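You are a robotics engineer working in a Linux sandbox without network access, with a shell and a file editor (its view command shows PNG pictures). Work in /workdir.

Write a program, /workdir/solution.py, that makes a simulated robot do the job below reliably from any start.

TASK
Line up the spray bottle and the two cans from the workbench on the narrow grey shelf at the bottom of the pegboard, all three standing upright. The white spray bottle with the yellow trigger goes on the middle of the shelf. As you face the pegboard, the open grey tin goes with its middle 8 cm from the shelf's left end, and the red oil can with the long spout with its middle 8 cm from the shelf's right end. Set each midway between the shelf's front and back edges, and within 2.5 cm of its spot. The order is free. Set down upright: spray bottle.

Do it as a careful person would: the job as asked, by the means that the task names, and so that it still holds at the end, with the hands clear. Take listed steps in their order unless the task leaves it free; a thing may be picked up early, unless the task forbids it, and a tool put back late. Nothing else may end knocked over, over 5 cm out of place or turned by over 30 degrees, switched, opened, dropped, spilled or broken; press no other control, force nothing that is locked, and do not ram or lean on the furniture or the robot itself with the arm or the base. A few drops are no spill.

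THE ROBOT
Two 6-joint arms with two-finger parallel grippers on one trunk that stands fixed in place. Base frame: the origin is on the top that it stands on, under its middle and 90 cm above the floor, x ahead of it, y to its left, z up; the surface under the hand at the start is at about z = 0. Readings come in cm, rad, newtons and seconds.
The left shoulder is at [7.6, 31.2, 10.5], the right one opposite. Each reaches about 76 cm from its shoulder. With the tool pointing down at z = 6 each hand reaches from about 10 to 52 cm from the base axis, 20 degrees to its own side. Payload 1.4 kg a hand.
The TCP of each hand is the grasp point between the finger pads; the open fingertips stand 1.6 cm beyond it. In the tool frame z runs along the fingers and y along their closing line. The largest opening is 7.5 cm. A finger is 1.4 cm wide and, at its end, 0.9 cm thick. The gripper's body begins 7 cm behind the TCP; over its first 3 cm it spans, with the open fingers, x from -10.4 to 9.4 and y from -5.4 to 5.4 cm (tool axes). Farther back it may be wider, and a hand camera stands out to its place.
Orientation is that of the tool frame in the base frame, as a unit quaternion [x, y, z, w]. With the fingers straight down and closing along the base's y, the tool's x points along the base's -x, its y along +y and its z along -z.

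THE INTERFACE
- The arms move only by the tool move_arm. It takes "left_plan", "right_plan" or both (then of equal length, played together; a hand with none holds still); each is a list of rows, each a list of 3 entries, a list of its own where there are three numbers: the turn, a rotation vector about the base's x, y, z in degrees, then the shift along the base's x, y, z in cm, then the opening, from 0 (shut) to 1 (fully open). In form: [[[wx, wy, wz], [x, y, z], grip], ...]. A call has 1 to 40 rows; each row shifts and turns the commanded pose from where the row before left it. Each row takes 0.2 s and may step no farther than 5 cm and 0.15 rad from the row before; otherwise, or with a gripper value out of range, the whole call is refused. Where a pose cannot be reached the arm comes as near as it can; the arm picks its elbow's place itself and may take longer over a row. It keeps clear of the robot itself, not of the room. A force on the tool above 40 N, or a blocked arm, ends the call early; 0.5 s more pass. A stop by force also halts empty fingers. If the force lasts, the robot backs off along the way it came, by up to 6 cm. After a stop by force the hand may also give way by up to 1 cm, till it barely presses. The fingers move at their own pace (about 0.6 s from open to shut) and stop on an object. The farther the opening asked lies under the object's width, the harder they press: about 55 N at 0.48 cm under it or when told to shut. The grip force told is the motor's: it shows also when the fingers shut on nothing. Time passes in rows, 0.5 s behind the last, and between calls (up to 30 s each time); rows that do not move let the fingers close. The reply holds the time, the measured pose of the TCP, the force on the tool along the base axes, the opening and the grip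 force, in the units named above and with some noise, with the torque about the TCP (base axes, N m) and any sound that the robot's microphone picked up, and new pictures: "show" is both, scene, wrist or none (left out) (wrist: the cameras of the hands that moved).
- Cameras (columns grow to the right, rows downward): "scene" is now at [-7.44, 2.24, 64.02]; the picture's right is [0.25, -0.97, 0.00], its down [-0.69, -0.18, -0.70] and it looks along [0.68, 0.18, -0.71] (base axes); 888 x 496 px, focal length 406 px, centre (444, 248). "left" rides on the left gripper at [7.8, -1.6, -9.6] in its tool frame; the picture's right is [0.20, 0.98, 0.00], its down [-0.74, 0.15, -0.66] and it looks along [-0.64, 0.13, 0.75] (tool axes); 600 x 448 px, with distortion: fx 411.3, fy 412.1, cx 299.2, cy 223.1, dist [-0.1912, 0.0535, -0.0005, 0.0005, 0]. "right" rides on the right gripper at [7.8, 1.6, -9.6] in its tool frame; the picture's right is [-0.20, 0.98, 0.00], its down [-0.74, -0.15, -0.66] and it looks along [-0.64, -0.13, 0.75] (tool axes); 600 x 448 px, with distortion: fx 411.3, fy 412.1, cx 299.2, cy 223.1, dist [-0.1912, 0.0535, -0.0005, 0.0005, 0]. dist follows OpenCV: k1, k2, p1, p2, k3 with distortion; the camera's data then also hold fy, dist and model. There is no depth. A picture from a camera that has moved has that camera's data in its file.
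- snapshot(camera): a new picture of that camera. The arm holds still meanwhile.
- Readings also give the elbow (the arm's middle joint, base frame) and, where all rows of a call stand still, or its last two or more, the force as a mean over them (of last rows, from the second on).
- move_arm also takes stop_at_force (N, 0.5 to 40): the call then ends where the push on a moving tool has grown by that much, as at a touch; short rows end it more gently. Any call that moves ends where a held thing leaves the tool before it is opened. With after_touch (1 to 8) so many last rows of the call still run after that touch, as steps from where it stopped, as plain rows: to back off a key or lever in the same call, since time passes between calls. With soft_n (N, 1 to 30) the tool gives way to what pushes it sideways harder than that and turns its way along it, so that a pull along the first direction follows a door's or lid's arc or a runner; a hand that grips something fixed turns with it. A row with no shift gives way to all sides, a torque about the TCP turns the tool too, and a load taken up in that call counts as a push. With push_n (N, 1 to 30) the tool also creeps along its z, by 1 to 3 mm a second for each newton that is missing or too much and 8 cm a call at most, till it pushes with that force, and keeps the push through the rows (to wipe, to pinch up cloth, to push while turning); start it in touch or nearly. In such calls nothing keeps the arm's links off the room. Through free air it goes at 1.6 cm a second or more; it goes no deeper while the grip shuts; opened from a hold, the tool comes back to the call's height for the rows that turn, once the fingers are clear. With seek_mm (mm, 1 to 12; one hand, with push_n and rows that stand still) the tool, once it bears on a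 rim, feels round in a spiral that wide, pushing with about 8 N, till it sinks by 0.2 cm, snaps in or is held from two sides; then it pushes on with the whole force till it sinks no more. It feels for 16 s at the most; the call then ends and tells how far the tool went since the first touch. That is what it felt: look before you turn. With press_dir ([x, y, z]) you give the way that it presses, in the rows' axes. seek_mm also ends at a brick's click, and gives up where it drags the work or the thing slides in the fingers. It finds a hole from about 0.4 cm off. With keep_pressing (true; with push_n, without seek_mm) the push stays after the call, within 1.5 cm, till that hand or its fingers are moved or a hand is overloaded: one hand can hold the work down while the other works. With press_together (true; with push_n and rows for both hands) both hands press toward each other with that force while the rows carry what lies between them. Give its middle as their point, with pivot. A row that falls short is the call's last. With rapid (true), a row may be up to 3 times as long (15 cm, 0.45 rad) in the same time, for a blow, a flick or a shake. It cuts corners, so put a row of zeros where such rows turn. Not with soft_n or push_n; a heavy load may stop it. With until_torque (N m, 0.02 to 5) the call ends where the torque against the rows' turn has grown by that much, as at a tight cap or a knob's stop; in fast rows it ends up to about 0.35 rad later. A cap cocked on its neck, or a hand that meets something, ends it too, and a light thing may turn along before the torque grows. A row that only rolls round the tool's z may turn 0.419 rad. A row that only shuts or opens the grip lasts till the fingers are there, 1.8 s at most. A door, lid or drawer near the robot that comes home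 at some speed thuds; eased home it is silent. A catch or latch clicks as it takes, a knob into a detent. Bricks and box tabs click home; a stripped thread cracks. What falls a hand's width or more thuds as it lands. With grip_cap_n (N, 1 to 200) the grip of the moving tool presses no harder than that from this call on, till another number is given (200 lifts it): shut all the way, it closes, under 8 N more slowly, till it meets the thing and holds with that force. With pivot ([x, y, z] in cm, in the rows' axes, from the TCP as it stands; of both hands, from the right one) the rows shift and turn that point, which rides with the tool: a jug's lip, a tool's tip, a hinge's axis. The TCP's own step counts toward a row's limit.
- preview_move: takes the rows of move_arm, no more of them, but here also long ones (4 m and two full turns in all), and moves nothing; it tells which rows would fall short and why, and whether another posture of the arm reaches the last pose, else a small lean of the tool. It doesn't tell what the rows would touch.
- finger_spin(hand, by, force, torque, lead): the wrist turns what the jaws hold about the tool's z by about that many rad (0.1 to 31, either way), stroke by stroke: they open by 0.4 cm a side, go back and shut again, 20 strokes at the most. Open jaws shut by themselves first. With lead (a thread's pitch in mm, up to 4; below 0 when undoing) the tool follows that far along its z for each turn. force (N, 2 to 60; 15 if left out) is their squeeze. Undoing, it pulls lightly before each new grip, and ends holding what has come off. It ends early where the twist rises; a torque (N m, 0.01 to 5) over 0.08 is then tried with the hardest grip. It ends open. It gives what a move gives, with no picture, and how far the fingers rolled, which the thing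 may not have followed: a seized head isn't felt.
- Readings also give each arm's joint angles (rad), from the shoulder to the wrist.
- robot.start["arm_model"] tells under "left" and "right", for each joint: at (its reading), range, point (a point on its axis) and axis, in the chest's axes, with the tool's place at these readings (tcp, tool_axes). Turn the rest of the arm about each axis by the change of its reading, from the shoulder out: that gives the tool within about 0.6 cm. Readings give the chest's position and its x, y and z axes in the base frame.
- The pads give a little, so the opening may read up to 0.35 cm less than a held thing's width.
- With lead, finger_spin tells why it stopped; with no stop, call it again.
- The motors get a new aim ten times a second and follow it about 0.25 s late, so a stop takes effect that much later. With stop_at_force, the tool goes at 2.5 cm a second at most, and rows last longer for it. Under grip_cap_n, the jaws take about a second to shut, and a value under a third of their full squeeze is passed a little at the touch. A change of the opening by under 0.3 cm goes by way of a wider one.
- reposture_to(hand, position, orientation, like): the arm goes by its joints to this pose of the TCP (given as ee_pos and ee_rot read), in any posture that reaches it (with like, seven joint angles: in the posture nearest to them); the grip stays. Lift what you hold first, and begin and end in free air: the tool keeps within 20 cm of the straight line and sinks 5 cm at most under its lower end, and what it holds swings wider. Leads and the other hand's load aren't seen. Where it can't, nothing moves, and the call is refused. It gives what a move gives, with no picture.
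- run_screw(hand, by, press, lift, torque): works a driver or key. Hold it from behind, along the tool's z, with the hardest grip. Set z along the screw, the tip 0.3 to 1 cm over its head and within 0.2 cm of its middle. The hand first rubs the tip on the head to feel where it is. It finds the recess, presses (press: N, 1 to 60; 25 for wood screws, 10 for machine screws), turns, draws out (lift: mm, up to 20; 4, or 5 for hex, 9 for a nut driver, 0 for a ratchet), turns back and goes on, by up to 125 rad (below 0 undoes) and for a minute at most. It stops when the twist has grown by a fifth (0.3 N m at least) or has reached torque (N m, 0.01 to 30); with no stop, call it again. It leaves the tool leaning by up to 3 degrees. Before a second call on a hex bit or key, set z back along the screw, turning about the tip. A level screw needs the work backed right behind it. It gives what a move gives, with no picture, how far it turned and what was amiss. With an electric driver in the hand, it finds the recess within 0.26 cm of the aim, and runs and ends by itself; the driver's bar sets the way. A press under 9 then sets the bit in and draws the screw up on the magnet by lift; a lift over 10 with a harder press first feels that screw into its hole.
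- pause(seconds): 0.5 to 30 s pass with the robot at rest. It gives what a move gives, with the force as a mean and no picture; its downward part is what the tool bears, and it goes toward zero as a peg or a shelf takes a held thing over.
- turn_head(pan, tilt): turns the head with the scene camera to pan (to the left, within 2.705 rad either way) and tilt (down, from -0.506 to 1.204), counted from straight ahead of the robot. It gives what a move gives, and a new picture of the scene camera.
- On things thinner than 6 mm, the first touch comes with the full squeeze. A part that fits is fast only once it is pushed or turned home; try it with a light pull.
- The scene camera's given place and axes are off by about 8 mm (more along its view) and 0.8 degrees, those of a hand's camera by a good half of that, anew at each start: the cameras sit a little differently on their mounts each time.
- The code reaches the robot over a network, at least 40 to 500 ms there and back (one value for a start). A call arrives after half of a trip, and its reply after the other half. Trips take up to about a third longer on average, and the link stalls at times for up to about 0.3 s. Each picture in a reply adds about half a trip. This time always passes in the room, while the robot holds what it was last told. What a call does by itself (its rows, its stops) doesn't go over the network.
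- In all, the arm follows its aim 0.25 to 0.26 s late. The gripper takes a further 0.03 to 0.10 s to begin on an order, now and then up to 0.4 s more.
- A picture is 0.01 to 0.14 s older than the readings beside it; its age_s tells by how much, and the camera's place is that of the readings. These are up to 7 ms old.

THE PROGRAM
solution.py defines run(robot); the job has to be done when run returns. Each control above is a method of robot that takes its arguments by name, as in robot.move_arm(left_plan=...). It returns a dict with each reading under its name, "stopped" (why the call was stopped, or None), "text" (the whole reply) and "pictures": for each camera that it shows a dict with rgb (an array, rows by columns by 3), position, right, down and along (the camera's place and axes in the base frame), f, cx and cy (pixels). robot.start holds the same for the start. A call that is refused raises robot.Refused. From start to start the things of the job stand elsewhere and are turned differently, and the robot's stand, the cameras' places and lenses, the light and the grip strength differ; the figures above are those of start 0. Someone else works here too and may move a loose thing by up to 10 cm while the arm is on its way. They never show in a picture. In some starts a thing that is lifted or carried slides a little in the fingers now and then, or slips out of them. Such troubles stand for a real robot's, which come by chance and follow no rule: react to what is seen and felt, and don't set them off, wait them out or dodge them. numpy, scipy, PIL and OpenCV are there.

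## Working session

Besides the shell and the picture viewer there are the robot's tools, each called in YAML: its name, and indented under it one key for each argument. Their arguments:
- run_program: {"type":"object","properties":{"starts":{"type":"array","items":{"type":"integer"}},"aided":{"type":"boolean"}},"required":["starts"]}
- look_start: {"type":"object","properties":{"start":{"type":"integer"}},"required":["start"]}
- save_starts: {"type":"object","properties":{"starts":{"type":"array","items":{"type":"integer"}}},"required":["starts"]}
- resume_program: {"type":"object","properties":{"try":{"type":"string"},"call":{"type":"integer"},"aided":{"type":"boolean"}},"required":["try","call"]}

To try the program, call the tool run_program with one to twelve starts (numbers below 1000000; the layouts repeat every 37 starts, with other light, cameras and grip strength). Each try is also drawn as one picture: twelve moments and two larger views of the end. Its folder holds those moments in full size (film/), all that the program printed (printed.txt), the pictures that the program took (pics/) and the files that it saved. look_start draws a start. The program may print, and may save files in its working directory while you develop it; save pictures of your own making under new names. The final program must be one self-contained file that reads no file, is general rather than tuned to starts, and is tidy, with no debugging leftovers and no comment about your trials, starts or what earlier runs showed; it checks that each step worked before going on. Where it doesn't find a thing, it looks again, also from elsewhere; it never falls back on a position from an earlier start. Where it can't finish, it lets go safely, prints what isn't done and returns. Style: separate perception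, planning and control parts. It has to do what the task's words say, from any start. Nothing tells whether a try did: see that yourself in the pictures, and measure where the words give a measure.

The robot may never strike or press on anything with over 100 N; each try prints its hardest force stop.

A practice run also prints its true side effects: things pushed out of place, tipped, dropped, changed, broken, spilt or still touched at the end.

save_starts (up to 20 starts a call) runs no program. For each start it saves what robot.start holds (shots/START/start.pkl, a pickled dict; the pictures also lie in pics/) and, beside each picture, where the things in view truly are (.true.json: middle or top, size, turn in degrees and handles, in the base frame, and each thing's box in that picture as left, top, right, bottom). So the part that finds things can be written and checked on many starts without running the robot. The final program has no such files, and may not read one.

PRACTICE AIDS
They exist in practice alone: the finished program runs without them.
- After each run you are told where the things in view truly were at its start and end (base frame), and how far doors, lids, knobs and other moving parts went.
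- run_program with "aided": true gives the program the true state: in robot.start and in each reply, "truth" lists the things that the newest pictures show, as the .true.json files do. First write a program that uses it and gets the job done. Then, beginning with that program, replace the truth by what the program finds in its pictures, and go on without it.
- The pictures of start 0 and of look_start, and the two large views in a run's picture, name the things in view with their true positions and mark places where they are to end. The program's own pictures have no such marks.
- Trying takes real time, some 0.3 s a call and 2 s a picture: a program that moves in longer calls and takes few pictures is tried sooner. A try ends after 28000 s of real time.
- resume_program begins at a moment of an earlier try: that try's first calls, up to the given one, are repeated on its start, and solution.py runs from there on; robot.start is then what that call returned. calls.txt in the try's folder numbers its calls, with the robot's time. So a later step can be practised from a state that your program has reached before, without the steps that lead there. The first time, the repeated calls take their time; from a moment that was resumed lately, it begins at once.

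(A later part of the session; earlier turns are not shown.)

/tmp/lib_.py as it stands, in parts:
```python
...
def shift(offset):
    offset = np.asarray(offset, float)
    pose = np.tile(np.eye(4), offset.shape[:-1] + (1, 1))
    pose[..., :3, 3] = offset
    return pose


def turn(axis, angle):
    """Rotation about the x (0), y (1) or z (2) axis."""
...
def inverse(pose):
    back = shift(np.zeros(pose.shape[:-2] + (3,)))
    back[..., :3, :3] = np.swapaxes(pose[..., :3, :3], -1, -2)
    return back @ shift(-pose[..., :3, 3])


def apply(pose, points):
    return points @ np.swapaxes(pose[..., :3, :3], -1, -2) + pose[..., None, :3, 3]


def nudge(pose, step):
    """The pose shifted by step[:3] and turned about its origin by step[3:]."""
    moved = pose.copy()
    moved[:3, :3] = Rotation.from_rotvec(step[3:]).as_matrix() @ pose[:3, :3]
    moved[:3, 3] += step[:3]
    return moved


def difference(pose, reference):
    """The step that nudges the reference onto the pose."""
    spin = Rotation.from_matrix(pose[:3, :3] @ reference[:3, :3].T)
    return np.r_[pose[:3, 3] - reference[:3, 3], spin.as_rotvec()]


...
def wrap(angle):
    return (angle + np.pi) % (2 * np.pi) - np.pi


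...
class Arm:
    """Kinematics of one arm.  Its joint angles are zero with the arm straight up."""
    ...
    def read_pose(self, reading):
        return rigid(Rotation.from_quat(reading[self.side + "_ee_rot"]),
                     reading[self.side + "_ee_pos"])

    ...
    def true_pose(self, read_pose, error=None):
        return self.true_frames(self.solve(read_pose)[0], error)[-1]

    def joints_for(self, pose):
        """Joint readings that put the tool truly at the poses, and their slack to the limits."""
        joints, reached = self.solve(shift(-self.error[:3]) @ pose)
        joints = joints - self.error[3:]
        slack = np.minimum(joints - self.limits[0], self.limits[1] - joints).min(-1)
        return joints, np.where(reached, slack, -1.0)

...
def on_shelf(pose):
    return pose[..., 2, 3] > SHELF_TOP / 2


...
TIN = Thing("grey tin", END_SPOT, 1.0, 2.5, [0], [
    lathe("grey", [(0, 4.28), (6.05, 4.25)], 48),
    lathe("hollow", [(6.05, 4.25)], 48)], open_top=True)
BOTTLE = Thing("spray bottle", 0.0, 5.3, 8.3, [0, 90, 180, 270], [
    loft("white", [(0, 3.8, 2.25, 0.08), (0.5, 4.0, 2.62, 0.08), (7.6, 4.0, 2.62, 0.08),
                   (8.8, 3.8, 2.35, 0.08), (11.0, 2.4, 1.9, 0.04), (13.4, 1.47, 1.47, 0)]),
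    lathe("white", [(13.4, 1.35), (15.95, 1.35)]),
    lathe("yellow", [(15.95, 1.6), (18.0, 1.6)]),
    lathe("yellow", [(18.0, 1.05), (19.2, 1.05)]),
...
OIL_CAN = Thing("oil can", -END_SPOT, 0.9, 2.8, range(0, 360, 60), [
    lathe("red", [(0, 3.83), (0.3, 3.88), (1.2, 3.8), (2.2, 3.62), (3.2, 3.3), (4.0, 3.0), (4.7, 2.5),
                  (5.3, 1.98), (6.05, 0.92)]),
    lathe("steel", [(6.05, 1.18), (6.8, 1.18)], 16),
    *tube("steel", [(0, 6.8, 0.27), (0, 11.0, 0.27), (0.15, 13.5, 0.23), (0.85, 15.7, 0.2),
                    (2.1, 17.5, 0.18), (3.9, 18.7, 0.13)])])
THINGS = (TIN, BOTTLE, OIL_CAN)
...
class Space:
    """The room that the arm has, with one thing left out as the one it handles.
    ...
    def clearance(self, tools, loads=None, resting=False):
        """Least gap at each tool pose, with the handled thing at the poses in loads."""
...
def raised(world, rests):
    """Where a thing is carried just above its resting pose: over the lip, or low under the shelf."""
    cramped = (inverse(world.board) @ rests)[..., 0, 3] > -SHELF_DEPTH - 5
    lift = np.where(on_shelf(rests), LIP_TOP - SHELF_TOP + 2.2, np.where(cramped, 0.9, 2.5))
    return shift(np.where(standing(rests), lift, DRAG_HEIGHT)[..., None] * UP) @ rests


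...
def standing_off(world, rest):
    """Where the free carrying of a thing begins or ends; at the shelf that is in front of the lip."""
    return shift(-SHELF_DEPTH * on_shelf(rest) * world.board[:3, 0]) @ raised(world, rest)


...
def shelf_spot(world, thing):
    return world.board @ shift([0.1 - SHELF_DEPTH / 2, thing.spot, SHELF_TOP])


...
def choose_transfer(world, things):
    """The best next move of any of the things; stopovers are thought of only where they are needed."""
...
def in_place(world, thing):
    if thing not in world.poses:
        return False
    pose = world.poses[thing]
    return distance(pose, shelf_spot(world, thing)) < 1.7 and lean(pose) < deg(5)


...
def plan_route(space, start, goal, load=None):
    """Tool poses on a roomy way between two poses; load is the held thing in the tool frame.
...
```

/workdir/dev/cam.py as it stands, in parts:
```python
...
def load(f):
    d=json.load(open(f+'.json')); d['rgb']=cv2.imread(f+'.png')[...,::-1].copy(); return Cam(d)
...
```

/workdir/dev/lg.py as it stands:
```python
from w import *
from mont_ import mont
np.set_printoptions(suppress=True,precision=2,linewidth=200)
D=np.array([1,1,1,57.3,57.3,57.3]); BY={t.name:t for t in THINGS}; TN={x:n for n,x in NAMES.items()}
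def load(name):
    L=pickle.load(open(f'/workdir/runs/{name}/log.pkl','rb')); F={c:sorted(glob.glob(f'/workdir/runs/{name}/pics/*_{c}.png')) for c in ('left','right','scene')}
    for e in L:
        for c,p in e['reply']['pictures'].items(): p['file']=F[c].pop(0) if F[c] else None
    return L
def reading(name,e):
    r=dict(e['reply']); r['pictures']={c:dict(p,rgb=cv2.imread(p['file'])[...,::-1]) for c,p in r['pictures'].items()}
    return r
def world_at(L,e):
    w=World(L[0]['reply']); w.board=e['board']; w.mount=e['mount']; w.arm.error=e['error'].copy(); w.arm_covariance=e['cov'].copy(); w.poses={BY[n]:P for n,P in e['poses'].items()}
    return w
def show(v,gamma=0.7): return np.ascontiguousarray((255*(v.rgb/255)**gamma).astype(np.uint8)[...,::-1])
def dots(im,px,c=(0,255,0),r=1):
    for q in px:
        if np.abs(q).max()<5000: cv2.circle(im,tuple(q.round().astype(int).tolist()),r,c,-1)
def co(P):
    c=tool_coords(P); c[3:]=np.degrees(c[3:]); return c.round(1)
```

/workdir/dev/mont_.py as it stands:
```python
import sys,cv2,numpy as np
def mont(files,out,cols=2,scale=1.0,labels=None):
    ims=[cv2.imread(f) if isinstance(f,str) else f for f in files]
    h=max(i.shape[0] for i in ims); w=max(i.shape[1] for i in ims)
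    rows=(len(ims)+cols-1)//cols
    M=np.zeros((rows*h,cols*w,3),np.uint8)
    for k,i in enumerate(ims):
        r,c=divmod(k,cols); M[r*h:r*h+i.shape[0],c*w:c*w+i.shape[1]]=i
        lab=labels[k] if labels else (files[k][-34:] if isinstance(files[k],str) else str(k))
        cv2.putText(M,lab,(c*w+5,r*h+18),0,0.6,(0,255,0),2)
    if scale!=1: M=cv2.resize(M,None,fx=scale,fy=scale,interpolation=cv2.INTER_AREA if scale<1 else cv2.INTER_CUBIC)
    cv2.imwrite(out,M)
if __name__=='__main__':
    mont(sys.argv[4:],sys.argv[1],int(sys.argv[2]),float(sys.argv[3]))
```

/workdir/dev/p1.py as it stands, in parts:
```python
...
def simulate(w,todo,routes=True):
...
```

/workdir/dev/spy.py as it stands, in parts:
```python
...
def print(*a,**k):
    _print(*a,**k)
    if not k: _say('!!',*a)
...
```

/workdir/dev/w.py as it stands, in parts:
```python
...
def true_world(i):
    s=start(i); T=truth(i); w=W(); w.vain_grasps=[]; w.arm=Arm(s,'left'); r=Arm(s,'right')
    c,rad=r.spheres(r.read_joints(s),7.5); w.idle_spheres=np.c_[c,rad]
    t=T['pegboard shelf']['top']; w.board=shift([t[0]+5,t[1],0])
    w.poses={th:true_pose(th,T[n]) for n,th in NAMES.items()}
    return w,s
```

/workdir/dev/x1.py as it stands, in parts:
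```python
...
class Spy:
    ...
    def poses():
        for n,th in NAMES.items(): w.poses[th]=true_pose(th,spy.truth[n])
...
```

```bash
cd /workdir/dev && python - <<'E'
import json,glob
seen={}
for f in sorted(glob.glob('/workdir/shots/*/pics/000_*.true.json')):
    J=json.load(open(f)); T={t['name']:t for t in J['things']}
    if 'pegboard shelf' not in T: continue
    s=T['pegboard shelf']['top']
    for n,t in T.items():
        if n not in seen:
            seen[n]=1; c=t.get('centre') or t.get('top'); print(n,[round(c[0]-s[0]-5,1),round(c[1]-s[1],1),c[2]],t.get('size'),t.get('yaw'))
print({k:v for k,v in J.items() if k!='things'})
E
cat p17.py; cat p22.py | head -60
```

```text
degreaser spray bottle [-18.9, -4.0, 11.2] [9.9, 5.2, 22.5] 5.0
pegboard shelf [-5.0, 0.0, 25.8] [47.2, 9.0] -90.0
nut tin [-5.9, 8.2, 3.0] [8.6, 8.6, 6.0] 96.0
oil can [-18.9, -30.0, 9.4] [7.9, 7.8, 18.9] -1.0
clogged sanding disc [-27.7, -51.5, 0.1] [15.0, 15.0, 0.1] -60.0
bench scale [-10.4, -67.0, 0.9] [17.0, 22.0, 1.8] -90.0
bench scale tare button [-19.0, -72.5, 1.9] None None
degreaser spray bottle trigger [-22.0, -4.3, 18.0] None None
ink pad lid [-21.1, -85.9, 0.2] None None
ink pad [-21.1, -93.0, 0.7] [11.0, 7.2, 1.4] 0.0
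blue backing pad [-10.4, -64.0, 55.0] [14.9, 14.9, 3.9] 30.0
measuring jug [-9.9, -106.0, 7.3] [17.3, 12.0, 14.5] -120.0
socket switch [0.7, -72.5, 18.7] None None
second socket switch [0.7, -75.5, 18.7] None None
rubber stamp [-30.9, -90.0, 3.9] [6.2, 3.2, 7.8] -90.0
yellow backing pad [-10.4, -82.0, 55.0] [14.9, 14.9, 3.9] 30.0
{'time_s': 0.0}
from p1 import *
rng=np.random.default_rng(1); E=[]
for d in sorted(glob.glob('/workdir/runs/01[56]_start*')+glob.glob('/workdir/runs/02[12]_start*')):
    L=pickle.load(open(d+'/log.pkl','rb')); e=[e for e in L if e['tag'].startswith('advance/pick')][0]
    t=[x['truth']['pegboard shelf'] for x in L if 'pegboard shelf' in x['truth']][0]['top']
    E.append((e['error'],e['board'][:3,3]-[t[0]+5,t[1],0],heading(e['board'])))
pickle.dump(E,open('errs.pkl','wb'))
def noisy(i,k):
    w,s=true_world(i); err,off,hd=E[k]; w.arm.error=err
    M=shift(off)@w.board@turn(2,hd)@inverse(w.board); w.board=M@w.board
    for t in THINGS: w.poses[t]=shift([*rng.normal(0,.25,2),0])@M@w.poses[t]
    return w
if __name__=='__main__':
  print((np.array([e[0] for e in E])*np.r_[1,1,1,[57.3]*6]).std(0))
  for i,th in [(5,OIL_CAN),(19,OIL_CAN),(34,TIN)]:
    n=0
    for k in range(len(E)):
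        w=noisy(i,k)
        for t in THINGS:
            if t is not th: w.poses[t]=shelf_spot(w,t)
        if choose_transfer(w,[th]): continue
        n+=1
        if n>3: continue
        P=w.poses[th]; h=HOLDS[th][0]; print('#',i,k,P[:2,3],w.arm.error*np.r_[1,1,1,[57.3]*6])
        sp=Space(w,h.wide,th); T=P@h.grasps; g=sp.clearance(T); g2=sp.clearance(raised(w,P)@h.grasps); c=access_cost(w,h,P[None],h.grasps,True)[0]
        goals=turned(shelf_spot(w,th)[None],np.eye(4),15); cg=access_cost(w,h,goals,h.grasps); j=np.unravel_index(np.argmin(cg),cg.shape); print('  goal',cg.min(),co(goals[j[0]]@h.grasps[j[1]]))
        for j in np.argsort(-np.minimum(g,g2))[:2]: print('  ',co(h.grasps[j]),'%.2f %.2f'%(g[j],g2[j]),c[j],np.degrees(w.arm.joints_for(T[j])[0]).round())
    print('stuck',n,'of',len(E))
from lg import *
# true slides, as shift of the thing's centre relative to the tool, in axes (ahead, left, up) of the hand
for d in sorted(glob.glob('/workdir/runs/0[1-9]*_start*')):
    name=d.split('/')[-1]
    if name[:3]<'015' or not glob.glob(d+'/log.pkl'): continue
    L=pickle.load(open(d+'/log.pkl','rb')); last=None; arm=Arm(L[0]['reply'],'left')
    for e,nx in zip(L,L[1:]):
        if e.get('grip') is None or 'thing' not in e: last=None; continue
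        th=BY[e['thing']]; t=e['truth'].get(TN[th])
        if t is None or t['n']!=e['n'] or 'left' not in e['reply']['pictures']: continue
        if e['reply']['left_grip_width']<0.15: continue
        kind=th.name[:3]+(' head' if e['grasp'][2,3]>18 else ' neck')*(th is BOTTLE)
        arm.error=nx['error']; T=arm.true_pose(arm.read_pose(e['reply']))
        c=np.array(t['centre'])+np.r_[e['board'][:2,3]-np.array(e['truth']['pegboard shelf']['top'][:2])-[5,0],0]
        loc=apply(inverse(T),c)[0]
        est=apply(inverse(nx['grip']),np.array([-.8*(th is BOTTLE),0,th.height/2]))[0] if nx.get('grip') is not None else loc
        if last is not None and np.linalg.norm(loc-last[0])>0.7 and t['tilt']<25 and last[1]<25:
            H=turn(2,tool_coords(T)[3])[:3,:3]
            print(name,e['n'],kind,'move',(H.T@T[:3,:3]@(loc-last[0])).round(1),'tilt',last[1],t['tilt'],'pitch %.0f'%co(T)[5],'w',last[2],e['reply']['left_grip_width'],'err after',(H.T@T[:3,:3]@(est-loc)).round(1))
        last=loc,t['tilt'],e['reply']['left_grip_width']
```

View /tmp/a.png

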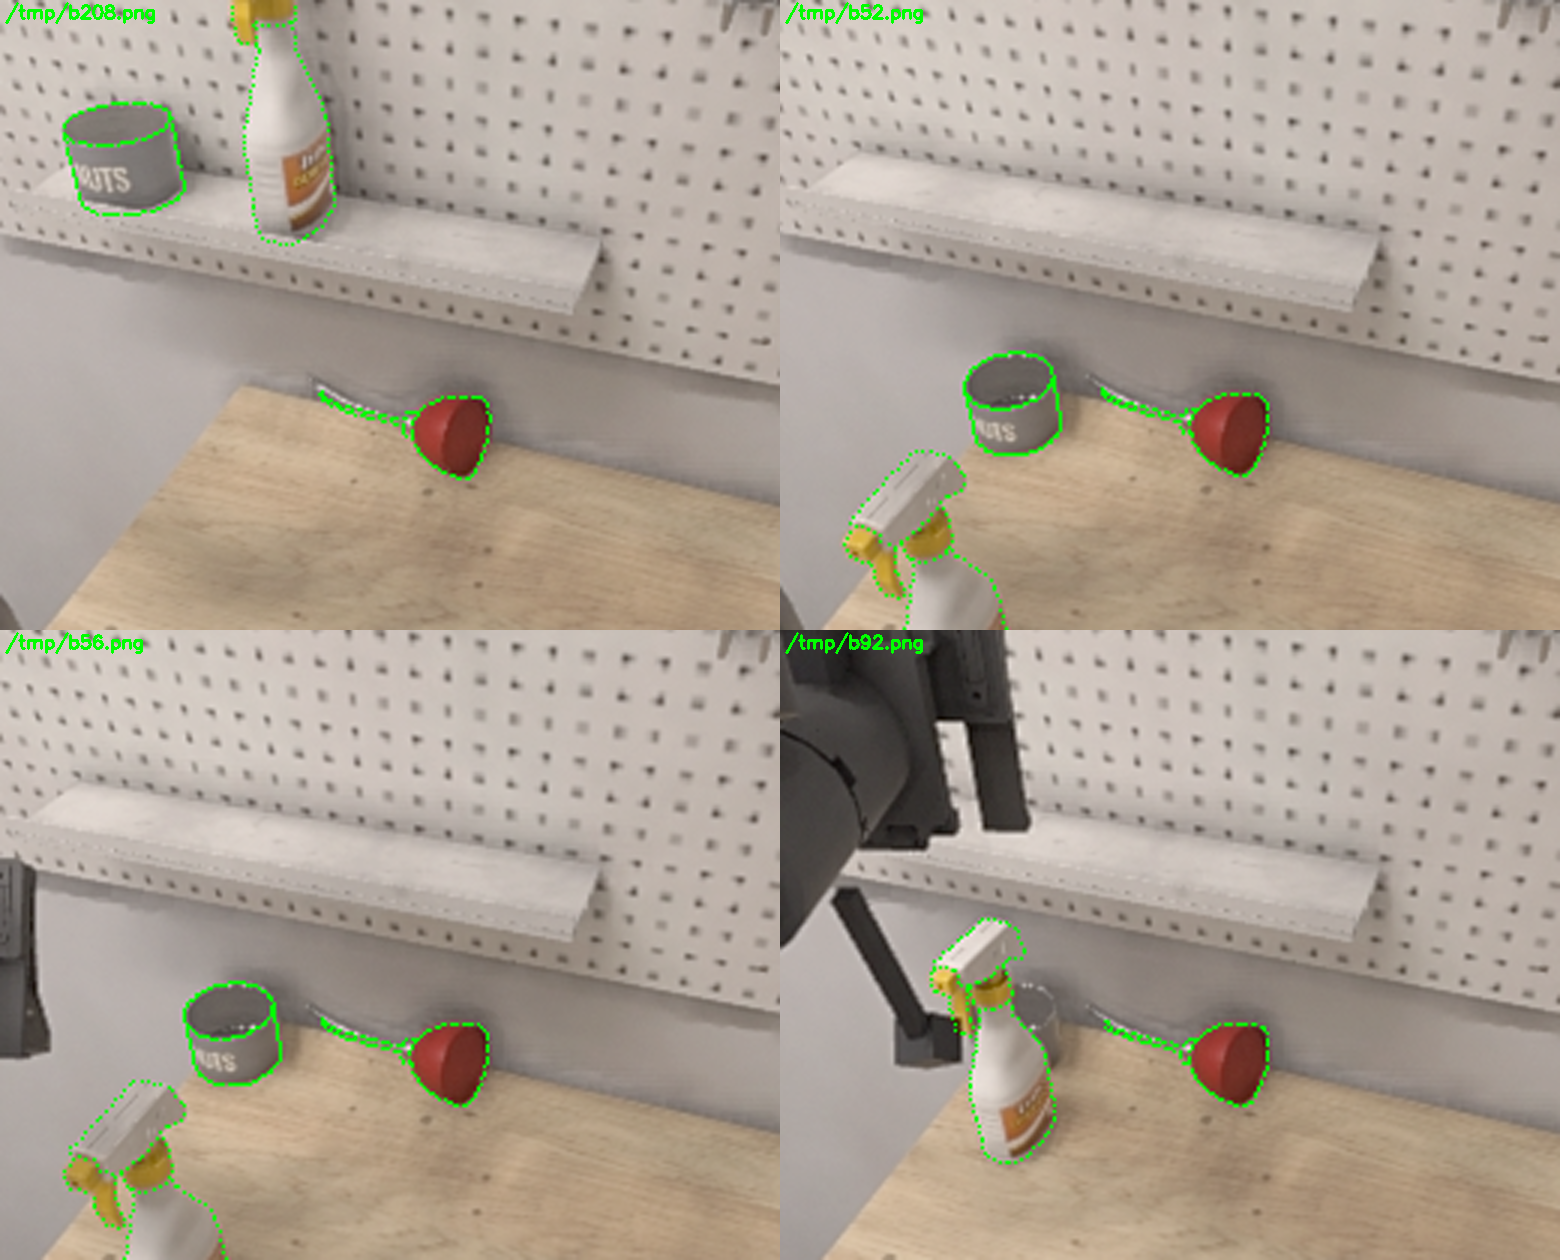

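```bash
cd /workdir/dev && cat > a2.py <<'E'
from lg import *
n=0
for d in sorted(glob.glob('/workdir/runs/0[1-9]*_start*')):
    name=d.split('/')[-1]
    if name[:3]<'015' or not glob.glob(d+'/log.pkl'): continue
    L=pickle.load(open(d+'/log.pkl','rb')); n+=1
    for k,e in enumerate(L):
        if 'left the tool' in (e['reply'].get('stopped') or '') and e.get('thing'):
            th=BY[e['thing']]; B=inverse(e['board']); a=Arm(L[0]['reply'],'left'); a.error=e['error']; T=a.true_pose(a.read_pose(e['reply']))
            s='%s #%d %s %s tool %s'%(name,e['n'],th.name[:3],e['tag'].split('/')[-2:],(B@T)[:3,3].round(0))
            x=L[min(k+8,len(L)-1)]; t=x['truth'].get(TN[th])
            if t: s+=' -> %s tilt %d yaw %d %s'%(apply(B,np.array(t['centre']))[0].round(1),t['tilt'],t['yaw'],'' if t['n']>e['n'] else 'OLD')
            print(s)
print(n)
E
OMP_NUM_THREADS=1 python a2.py; cat p1.py; grep -l "left the tool\|not in the fingers" ../runs/*/printed.txt | wc -l; ls ../runs | wc -l
```

```text
015_start1 #80 spr ['deliver', 'travel'] tool [-19.  -8.  34.] -> [-19.1  -8.9  11.2] tilt 0 yaw 0 
015_start11 #77 gre ['deliver', 'travel'] tool [-18.   4.  22.] -> [-13.7  14.7   3. ] tilt 0 yaw -134 
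015_start11 #152 spr ['advance', 'pick'] tool [-20. -18.  25.] -> [-20.5 -15.6  11.2] tilt 0 yaw 0 
015_start15 #128 spr ['advance', 'pick'] tool [-26.  -2.  25.] -> [-28.3  -3.4  11.2] tilt 0 yaw 0 
015_start15 #150 spr ['deliver', 'travel'] tool [-22.  -2.  34.] -> [-26.3  -3.2  11.2] tilt 0 yaw -2 
015_start20 #28 gre ['watch', 'look'] tool [-15.   4.  11.] -> [-13.4   5.7   3. ] tilt 0 yaw -61 
016_start15 #37 oil ['watch', 'look'] tool [-15. -16.  40.] -> [-16.2  -4.1   9.4] tilt 0 yaw 19 
016_start15 #176 spr ['deliver', 'travel'] tool [-25.  -1.  31.] -> [-28.4  -3.1  11.2] tilt 0 yaw 0 
016_start29 #129 spr ['deliver', 'travel'] tool [-26.  -6.  37.] -> [-25.4  14.4   1.8] tilt 101 yaw -4 
016_start32 #132 spr ['deliver', 'travel'] tool [-24.  -5.  37.] -> [-42.2 -11.    4.1] tilt 85 yaw 17 
018_start17 #67 spr ['deliver', 'travel'] tool [-19.  -9.  29.] -> [-14.7  -9.   11.2] tilt 0 yaw 11 
019_start1 #124 spr ['deliver', 'travel'] tool [-22. -13.  37.] -> [-38.2 -22.4   2.3] tilt 95 yaw -82 
019_start12 #29 spr ['deliver', 'travel'] tool [-22.  -7.  28.] -> [-21.8  -8.1  11.2] tilt 0 yaw 0 
019_start19 #99 spr ['deliver', 'travel'] tool [-27. -22.   7.] -> [-31.3 -25.9   2.2] tilt 95 yaw 22 
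019_start8 #72 spr ['advance', 'pick'] tool [-46. -12.   3.] -> [-42.2 -11.4   2.2] tilt 95 yaw -107 
019_start8 #114 spr ['deliver', 'travel'] tool [-29. -14.   7.] -> [-30.8 -11.2   2.2] tilt 95 yaw -67 
020_start12 #121 spr ['deliver', 'travel'] tool [-23.  -7.  17.] -> [-16.8  -0.8   5.5] tilt 77 yaw -117 
020_start8 #185 spr ['advance', 'pick'] tool [-22. -20.  24.] -> [-22.2 -19.7  11.2] tilt 0 yaw 0 
021_start28 #24 gre ['deliver', 'travel'] tool [-21.   6.  16.] -> [-21.6   8.3   3. ] tilt 0 yaw 155 
022_start32 #82 gre ['deliver', 'travel'] tool [-19.  13.  38.] -> [-42.3  40.6 -46.2] tilt 115 yaw 68 OLD
023_start15 #115 gre ['deliver', 'travel'] tool [-15.   9.  13.] -> [-14.3   9.2   3. ] tilt 0 yaw 30 
024_start12 #118 oil ['watch', 'look'] tool [-21. -25.  20.] -> [-21.8 -26.    9.4] tilt 0 yaw 174 
026_start111 #121 spr ['deliver', 'travel'] tool [-17.  -0.  53.] -> [-13.6 -23.3   2.2] tilt 95 yaw 10 
026_start120 #169 oil ['deliver', 'travel'] tool [-15. -16.  39.] -> [-11.1 -16.9   9.4] tilt 0 yaw -51 
027_start127 #82 oil ['watch', 'look'] tool [-17. -25.  27.] -> [-26.  -28.1   9.4] tilt 0 yaw 139 
027_start128 #105 gre ['deliver', 'travel'] tool [-18.   9.  14.] -> [-14.6   6.    3. ] tilt 0 yaw 17 
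027_start130 #43 oil ['deliver', 'travel'] tool [-15. -16.  40.] -> [-25.  -18.1   9.4] tilt 0 yaw -161 
028_start139 #28 gre ['deliver', 'travel'] tool [-19.   7.  28.] -> [-21.2   4.4   3. ] tilt 0 yaw 178 
031_start141 #24 gre ['deliver', 'travel'] tool [-18.   7.  16.] -> [-25.    0.3 -86.9] tilt 0 yaw -15 OLD
031_start142 #82 oil ['watch', 'look'] tool [-16. -20.  24.] -> [-15.8 -25.    9.4] tilt 0 yaw -47 
031_start144 #76 gre ['deliver', 'travel'] tool [-22.   2.  20.] -> [-24.7   1.1   3. ] tilt 0 yaw -79 
031_start145 #75 spr ['deliver', 'travel'] tool [-28.   1.  26.] -> [-33.5  -2.6  11.2] tilt 0 yaw 1 
031_start146 #104 gre ['deliver', 'travel'] tool [-20.   8.  18.] -> [-29.   1.   3.] tilt 0 yaw -158 
031_start146 #132 gre ['deliver', 'travel'] tool [-25.   7.  13.] -> [-26.9   2.3   3. ] tilt 0 yaw -144 
031_start147 #76 gre ['deliver', 'look'] tool [-23.  13.   8.] -> [-21.9   9.4   3. ] tilt 0 yaw -159 
031_start151 #77 gre ['deliver', 'travel'] tool [-14.   8.   9.] -> [-5.7  4.   3. ] tilt 0 yaw -170 
036_start176 #28 gre ['deliver', 'travel'] tool [-20.   8.  26.] -> [-38.9 -11.2 -61. ] tilt 91 yaw -141 OLD
036_start178 #165 spr ['deliver', 'travel'] tool [-21. -18.  25.] -> [-23.4 -14.3  11.2] tilt 0 yaw -1 
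036_start183 #75 gre ['deliver', 'travel'] tool [-14.   7.  10.] -> [-10.8   1.2   3. ] tilt 0 yaw -136 
040_start245 #123 gre ['deliver', 'travel'] tool [-21.   3.  15.] -> [-19.9   1.    3. ] tilt 0 yaw 103 
158
import time; t0=time.time()
from w import *
np.set_printoptions(suppress=True,precision=1,linewidth=200)
def co(P):
    c=tool_coords(P); c[3:]=np.degrees(c[3:]); return c
def pinfo(space,path,load):
    if not path: return 'NO ROUTE'
    T=np.array(path)
    g=space.clearance(T,None if load is None else T@load,load is not None and not standing(T[0]@load))
    return 'n%d %.1f'%(len(path),g.min())
def simulate(w,todo,routes=True):
    home=look_poses(w)[0]; out=[]
    for _ in range(7):
        if not todo: break
        t0=time.time(); p=choose_transfer(w,todo)
        if not p: out.append('   STUCK %s %.0fs'%([t.name for t in todo],time.time()-t0)); break
        t1=time.time(); th=p.thing
        pick=w.poses[th]@p.grasp; op=opening_at(p.hold,w.poses[th]); place=p.target@p.grasp
        s=' %-4s%s h%d %2.0f %.0fs '%(th.name[:3],' ' if on_shelf(p.target) else 'STG' if standing(p.target) else 'LIE',[h.grasps is p.hold.grasps for h in HOLDS[th]].index(True),p.cost,t1-t0)+str(co(p.grasp).round(1)[[0,2,3,5]])+str(co(pick)[3:].round())+str(co(place).round())
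        if routes:
            sp=Space(w,op); ent=best_entries(Space(w,op,th),w.poses[th][None],pick[None])[0][0]; r1=plan_route(sp,home,ent)
            sp2=Space(w,p.hold.width,th)
            r2=plan_route(sp2,standing_off(w,w.poses[th])@p.grasp,standing_off(w,p.target)@p.grasp,inverse(p.grasp))
            s+=' | '+pinfo(sp,r1,None)+' | '+pinfo(sp2,r2,inverse(p.grasp))
        w.poses[th]=p.target
        if routes:
            op=opening_at(p.hold,p.target); cur=best_entries(Space(w,op,th),p.target[None],place[None])[0][0]; up=plan_rise(Space(w,op),cur,BOTTLE.height)
            sp3=Space(w,op,floor=0 if up is None else BOTTLE.height); s+=' | '+('' if up else 'NORISE ')+pinfo(sp3,plan_route(sp3,up[-1] if up else cur,home),None)+' %.0fs'%(time.time()-t1)
        out.append(s)
        if on_shelf(p.target): todo.remove(th)
    return out
if __name__=='__main__':
  print('import %.1f'%(time.time()-t0),[[len(h.grasps) for h in HOLDS[t]] for t in THINGS],[[h.width.round(1) for h in HOLDS[t]] for t in THINGS])
  for i in (map(int,sys.argv[1:]) if sys.argv[1:] else range(37)):
    w,s=true_world(i); out=simulate(w,list(THINGS),False)
    print(i,*[l for l in out if 'spr' in l or 'STUCK' in l or 'STG' in l],sep='\n  ' if len(out)>3 else ' ')
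45
230
```

```bash
cd /workdir/dev && cat > a3.py <<'E'
"""coverage of lying poses: a3.py thing region n seed"""
from p1 import *
E=pickle.load(open('errs.pkl','rb'))
def noisy(i,k,rng):
    w,s=true_world(i); err,off,hd=E[k]; w.arm.error=err
    M=shift(off)@w.board@turn(2,hd)@inverse(w.board); w.board=M@w.board
    for t in THINGS: w.poses[t]=shift([*rng.normal(0,.25,2),0])@M@w.poses[t]
    return w
def sample_case(th,region,seed):
    rng=np.random.default_rng(seed); i=int(rng.integers(37)); w=noisy(i,int(rng.integers(len(E))),rng)
    for t in THINGS:
        if t is not th: w.poses[t]=shelf_spot(w,t)
    x=rng.uniform(*{'wall':(0,1),'near':(-14,-3),'open':(-42,-14)}[region]); y=rng.uniform(-32,6); a=rng.uniform(0,2*np.pi)
    if region=='wall' and rng.random()<.5: a=rng.choice([-1,1])*(np.pi/2+rng.normal(-.15,.1))
    k=int(rng.integers(len(th.lying))); P=shift([x,y,0])@turn(2,a)@th.lying[k]
    P=shift([min(0,2.0-apply(P,th.points)[:,0].max()),0,0])@P; w.poses[th]=w.board@P
    return w,'i%d mid %s head %4.0f roll %d'%(i,apply(P,th.middle)[0,:2].round(),np.degrees(wrap(a)),k)
if __name__=='__main__':
    th={'oil':OIL_CAN,'bot':BOTTLE,'tin':TIN}[sys.argv[1]]; n,s0=map(int,sys.argv[3:5]); ok=0
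    for seed in range(s0,s0+n):
        w,d=sample_case(th,sys.argv[2],seed); t0=time.time(); out=simulate(w,[th],False); good=in_place(w,th); ok+=good
        print(seed,d,'OK ' if good else 'BAD',' '.join(l[5:15] for l in out),'%.0fs'%(time.time()-t0),flush=True)
    print('==',sys.argv[1:3],ok,'of',n)
E
export OMP_NUM_THREADS=1; (for r in wall near open; do python a3.py oil $r 16 0; done > /tmp/c_oil.txt 2>&1 &  for r in wall near open; do python a3.py bot $r 12 0; done > /tmp/c_bot.txt 2>&1; wait); cat /tmp/c_oil.txt /tmp/c_bot.txt
```

```text
0 i31 mid [ -5. -11.] head  -23 roll 4 BAD UCK ['oil  4s
1 i17 mid [ -8. -11.] head   10 roll 5 BAD UCK ['oil  4s
2 i30 mid [ -6. -22.] head -123 roll 1 OK  STG h0 54    h0 18 0s 3s
3 i30 mid [-0. -4.] head   80 roll 3 BAD UCK ['oil  4s
4 i26 mid [-8.  1.] head -164 roll 0 OK  STG h0 110   h0 14 0s 2s
5 i24 mid [ -8. -30.] head   -0 roll 4 BAD UCK ['oil  4s
6 i16 mid [ -3. -30.] head   77 roll 5 BAD UCK ['oil  4s
7 i34 mid [-3. -2.] head  -82 roll 1 BAD UCK ['oil  4s
8 i26 mid [ -1. -28.] head   86 roll 1 BAD UCK ['oil  3s
9 i15 mid [ -0. -31.] head   81 roll 0 BAD UCK ['oil  4s
10 i28 mid [ -7. -16.] head  -16 roll 0 BAD UCK ['oil  3s
11 i4 mid [-1.  4.] head  -85 roll 3 BAD UCK ['oil  4s
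12 i22 mid [-1.  2.] head  -70 roll 3 BAD UCK ['oil  4s
13 i33 mid [-0.  3.] head  -80 roll 4 BAD UCK ['oil  4s
14 i5 mid [ -8. -14.] head -154 roll 5 OK  STG h0 116   h0 26 0s 1s
15 i34 mid [ -7. -15.] head   -9 roll 0 BAD UCK ['oil  4s
== ['oil', 'wall'] 3 of 16
0 i31 mid [ -8. -11.] head  -23 roll 1 BAD UCK ['oil  4s
1 i17 mid [ -9. -11.] head   10 roll 5 BAD UCK ['oil  3s
2 i30 mid [-13. -22.] head -123 roll 1 OK  STG h0 48    h0 18 0s 2s
3 i30 mid [-12.  -4.] head   41 roll 2 BAD UCK ['oil  4s
4 i26 mid [-12.   1.] head -164 roll 2 BAD UCK ['oil  4s
5 i24 mid [-14. -30.] head   -0 roll 1 BAD UCK ['oil  4s
6 i16 mid [-13. -30.] head  -54 roll 5 BAD UCK ['oil  4s
7 i34 mid [-8. -2.] head  168 roll 4 BAD UCK ['oil  5s
8 i26 mid [-10. -28.] head  172 roll 5 OK  STG h0 92    h0 15 0s 2s
9 i15 mid [ -8. -31.] head  157 roll 4 BAD UCK ['oil  5s
10 i28 mid [ -8. -16.] head  -16 roll 1 BAD UCK ['oil  4s
11 i4 mid [-13.   4.] head -136 roll 5 OK  STG h0 105   h0 21 0s 2s
12 i22 mid [-13.   2.] head  -51 roll 4 BAD UCK ['oil  4s
13 i33 mid [-14.   3.] head   -5 roll 5 BAD UCK ['oil  4s
14 i5 mid [ -8. -14.] head -154 roll 5 OK  STG h0 116   h0 26 0s 2s
15 i34 mid [-10. -15.] head   -9 roll 1 BAD UCK ['oil  4s
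== ['oil', 'near'] 4 of 16
0 i31 mid [-22. -11.] head  -23 roll 1 BAD UCK ['oil  4s
1 i17 mid [-31. -11.] head   10 roll 5 OK  STG h0 51    h0 22 0s 3s
2 i30 mid [-40. -22.] head -123 roll 1 OK  STG h0 297   h0 17 0s 4s
3 i30 mid [-38.  -4.] head   41 roll 2 BAD UCK ['oil  4s
4 i26 mid [-37.   1.] head -164 roll 2 BAD UCK ['oil  4s
5 i24 mid [-41. -30.] head   -0 roll 1 OK  STG h0 49    h0 21 0s 3s
6 i16 mid [-39. -30.] head  -54 roll 5 OK  STG h0 64    h0 21 0s 2s
7 i34 mid [-19.  -2.] head  168 roll 4 BAD UCK ['oil  5s
8 i26 mid [-32. -28.] head  172 roll 5 OK  STG h0 76    h0 16 0s 2s
9 i15 mid [-16. -31.] head  157 roll 4 BAD UCK ['oil  4s
10 i28 mid [-18. -16.] head  -16 roll 1 BAD UCK ['oil  4s
11 i4 mid [-38.   4.] head -136 roll 5 OK  STG h0 139   h0 22 0s 2s
12 i22 mid [-39.   2.] head  -51 roll 4 BAD UCK ['oil  4s
13 i33 mid [-42.   3.] head   -5 roll 5 BAD UCK ['oil  4s
14 i5 mid [-22. -14.] head -154 roll 5 OK  STG h0 62    h0 25 0s 2s
15 i34 mid [-32. -15.] head   -9 roll 1 OK  STG h0 41    h0 15 0s 3s
== ['oil', 'open'] 8 of 16
0 i31 mid [ -9. -11.] head  -23 roll 2 OK  LIE h2 254 STG h0 20    h0  7 0s 6s
1 i17 mid [ -9. -11.] head   10 roll 3 BAD UCK ['spra 4s
2 i30 mid [ -7. -22.] head -123 roll 1 OK  STG h2 106   h0 18 0s 2s
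3 i30 mid [-1. -4.] head   80 roll 2 BAD UCK ['spra 5s
4 i26 mid [-9.  1.] head -164 roll 0 OK  STG h1 118   h0 25 0s 1s
5 i24 mid [ -9. -30.] head   -0 roll 3 BAD UCK ['spra 4s
6 i16 mid [ -4. -30.] head   77 roll 3 BAD UCK ['spra 5s
7 i34 mid [-3. -2.] head  -82 roll 1 BAD UCK ['spra 4s
8 i26 mid [ -4. -28.] head   86 roll 1 BAD UCK ['spra 4s
9 i15 mid [ -1. -31.] head   81 roll 0 BAD UCK ['spra 4s
10 i28 mid [ -9. -16.] head  -16 roll 0 BAD UCK ['spra 4s
11 i4 mid [-0.  4.] head  -85 roll 2 BAD UCK ['spra 5s
== ['bot', 'wall'] 3 of 12
0 i31 mid [ -9. -11.] head  -23 roll 1 BAD UCK ['spra 4s
1 i17 mid [ -9. -11.] head   10 roll 3 BAD UCK ['spra 4s
2 i30 mid [-13. -22.] head -123 roll 1 OK  STG h2 103   h0 18 0s 2s
3 i30 mid [-12.  -4.] head   41 roll 1 BAD UCK ['spra 3s
4 i26 mid [-12.   1.] head -164 roll 1 OK  STG h2 181   h0 15 0s 4s
5 i24 mid [-14. -30.] head   -0 roll 0 BAD UCK ['spra 5s
6 i16 mid [-13. -30.] head  -54 roll 3 OK  LIE h2 163 STG h2 88    h0 18 0s 7s
7 i34 mid [-10.  -2.] head  168 roll 3 BAD UCK ['spra 4s
8 i26 mid [-10. -28.] head  172 roll 3 OK  LIE h2 191 STG h2 103   h0 20 0s 6s
9 i15 mid [ -9. -31.] head  157 roll 2 OK  STG h1 100   h0 16 0s 2s
10 i28 mid [ -9. -16.] head  -16 roll 0 BAD UCK ['spra 5s
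11 i4 mid [-13.   4.] head -136 roll 3 OK  STG h2 376   h0 12 0s 5s
== ['bot', 'near'] 6 of 12
0 i31 mid [-22. -11.] head  -23 roll 1 OK  LIE h2 173 STG h2 93    h0 19 0s 7s
1 i17 mid [-31. -11.] head   10 roll 3 OK  STG h2 95    h0 19 0s 2s
2 i30 mid [-40. -22.] head -123 roll 1 OK  LIE h2 175 STG h2 93    h0 18 0s 6s
3 i30 mid [-38.  -4.] head   41 roll 1 BAD UCK ['spra 4s
4 i26 mid [-37.   1.] head -164 roll 1 BAD UCK ['spra 5s
5 i24 mid [-41. -30.] head   -0 roll 0 OK  STG h0 23    h0  5 0s 3s
6 i16 mid [-39. -30.] head  -54 roll 3 OK  STG h2 89    h0 15 0s 2s
7 i34 mid [-19.  -2.] head  168 roll 3 OK  LIE h2 186 STG h2 95    h0 17 0s 7s
8 i26 mid [-32. -28.] head  172 roll 3 OK  LIE h2 181 STG h2 97    h0 20 0s 7s
9 i15 mid [-16. -31.] head  157 roll 2 OK  STG h1 99    h0 16 0s 2s
10 i28 mid [-18. -16.] head  -16 roll 0 BAD UCK ['spra 5s
11 i4 mid [-38.   4.] head -136 roll 3 OK  LIE h2 190 STG h2 98    h0 14 0s 6s
== ['bot', 'open'] 9 of 12
```

```bash
cd /workdir/dev && cat > a4.py <<'E'
"""tin routes: risk of falling off the bench, clearance, length"""
from a3 import *
def prob(B):
    reach=5+.5*(B[:,2]-3); y=B[:,1]-13
    p=np.clip(.5+.5*y/np.where(y<0,reach,5),0,1)**1.5
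    return np.where((B[:,0]>-8.5)&(B[:,2]>25),.1,p)
R=[]
for i in range(int(sys.argv[1]),37,int(sys.argv[2])):
    rng=np.random.default_rng(i); w=noisy(i,i%len(E),rng); todo=list(THINGS)
    for _ in range(7):
        p=choose_transfer(w,todo)
        if not p: print(i,'stuck'); break
        th=p.thing
        if th is TIN and on_shelf(p.target):
            sp=Space(w,p.hold.width,th); load=inverse(p.grasp); a,b=standing_off(w,w.poses[th])@p.grasp,standing_off(w,p.target)@p.grasp
            t0=time.time(); r=plan_route(sp,a,b,load); t0=time.time()-t0
            if not r: print(i,'NO ROUTE'); break
            c=raised(w,p.target)@p.grasp; last=np.array([nudge(b,s*difference(c,b)) for s in np.linspace(0,1,11)])
            T=np.concatenate([[a],r,last]); B=apply(inverse(w.board)@T@load,th.middle)[:,0]; ds=np.linalg.norm(np.diff(B,axis=0),axis=1)
            g=sp.clearance(T,T@load); risk=(prob(B)[1:]*ds).sum(); at=lambda h:B[np.argmax(B[:,2]>h),:2].round()
            R.append((risk,ds.sum(),len(r)))
            print(i,'bottle up'*int(BOTTLE not in todo),'risk %.1f len %.0f n%d gap %.1f end %.1f slack %.2f'%(risk,ds.sum(),len(r),g[3:-11].min(),sp.clearance(last).min(),w.arm.joints_for(last)[1].min()),B[0].round(),at(10),at(20),at(30),co(b).round(),'%.0fs'%t0,flush=True); break
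        w.poses[th]=p.target
        if on_shelf(p.target): todo.remove(th)
print('mean',np.mean(R,0))
E
export OMP_NUM_THREADS=1; (python a4.py 0 4 > /tmp/r0.txt 2>&1 & python a4.py 2 4 > /tmp/r1.txt 2>&1; wait); cat /tmp/r0.txt /tmp/r1.txt
```

```text
0  risk 11.8 len 52 n39 gap 2.2 end 2.7 slack 0.71 [-6.  8.  4.] [-15.   6.] [-19.   6.] [-17.  12.] [38. 47. 35.  7.  0. 27.] 1s
4 bottle up risk 10.5 len 48 n36 gap 2.2 end 2.6 slack 0.48 [-20.   2.   6.] [-21.   3.] [-23.   3.] [-20.   6.] [45. 48. 34. 14.  0. 33.] 1s
8  risk 10.8 len 47 n34 gap 2.2 end 2.4 slack 0.48 [-18.   6.   6.] [-19.   6.] [-19.   5.] [-19.   8.] [36. 44. 34. 16.  0. 36.] 1s
12 bottle up risk 10.6 len 48 n36 gap 2.2 end 1.9 slack 0.56 [-14.   4.   4.] [-16.   5.] [-19.   5.] [-18.   8.] [44. 58. 35. 22.  0. 27.] 1s
16  risk 10.1 len 49 n38 gap 2.2 end 2.6 slack 0.44 [-14.   1.   4.] [-17.   2.] [-20.   3.] [-18.   7.] [42. 47. 34. 15.  0. 33.] 1s
20 bottle up risk 9.9 len 63 n47 gap 2.7 end 2.8 slack 0.56 [-7. -1.  4.] [-18.  -0.] [-22.  -0.] [-19.   4.] [42. 47. 34.  8.  0. 30.] 1s
24 bottle up risk 10.5 len 47 n34 gap 2.9 end 2.6 slack 0.41 [-18.   7.   6.] [-18.   5.] [-21.   4.] [-19.   8.] [44. 47. 34. 15.  0. 33.] 1s
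28  risk 10.8 len 51 n41 gap 2.2 end 2.4 slack 0.49 [-27.   6.   6.] [-24.   5.] [-21.   3.] [-20.   6.] [38. 41. 34. 15.  0. 36.] 1s
32 bottle up risk 10.5 len 51 n38 gap 2.2 end 2.6 slack 0.55 [-24.  -3.   6.] [-23.   1.] [-22.   3.] [-20.   5.] [43. 47. 34. 15.  0. 33.] 1s
36  risk 11.5 len 50 n37 gap 2.2 end 2.4 slack 0.39 [-24.   9.   6.] [-22.   5.] [-24.   4.] [-21.   9.] [37. 52. 34. 16.  0. 36.] 1s
mean [10.7 50.4 38. ]
2  risk 10.4 len 47 n34 gap 2.5 end 2.6 slack 0.46 [-16.   4.   6.] [-17.   4.] [-22.   4.] [-19.   7.] [45. 48. 34. 15.  0. 33.] 1s
6  risk 10.4 len 50 n38 gap 2.2 end 2.4 slack 0.35 [-14.   6.   4.] [-18.   2.] [-22.   3.] [-18.   9.] [39. 54. 34. 15.  0. 36.] 1s
10 bottle up risk 10.5 len 48 n35 gap 2.2 end 2.4 slack 0.49 [-17.   4.   6.] [-18.   3.] [-22.   3.] [-19.   7.] [38. 47. 34. 15.  0. 36.] 1s
14  risk 11.7 len 54 n41 gap 2.2 end 1.9 slack 0.50 [-25.   7.   6.] [-23.   5.] [-25.   5.] [-24.   4.] [39. 62. 34. 29.  0. 30.] 1s
18 bottle up risk 10.9 len 47 n35 gap 2.5 end 2.6 slack 0.41 [-22.   6.   6.] [-22.   5.] [-23.   4.] [-20.   8.] [42. 47. 34. 15.  0. 33.] 1s
22 bottle up risk 10.8 len 50 n39 gap 2.2 end 2.4 slack 0.47 [-27.   2.   6.] [-26.   2.] [-23.   3.] [-21.   6.] [37. 47. 34. 16.  0. 36.] 1s
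26 bottle up risk 10.1 len 49 n35 gap 2.2 end 2.2 slack 0.47 [-15.   1.   6.] [-17.   2.] [-21.   2.] [-18.   7.] [37. 62. 34. 22.  0. 30.] 1s
30  risk 10.2 len 47 n35 gap 2.8 end 2.4 slack 0.29 [-18.   5.   6.] [-18.   4.] [-20.   2.] [-19.   7.] [38. 52. 34. 15.  0. 36.] 1s
34  risk 11.8 len 60 n46 gap 2.7 end 1.9 slack 0.48 [-5.  9.  4.] [-15.   6.] [-20.   5.] [-20.   3.] [42. 58. 35. 22.  0. 27.] 1s
mean [10.8 50.3 37.6]
```

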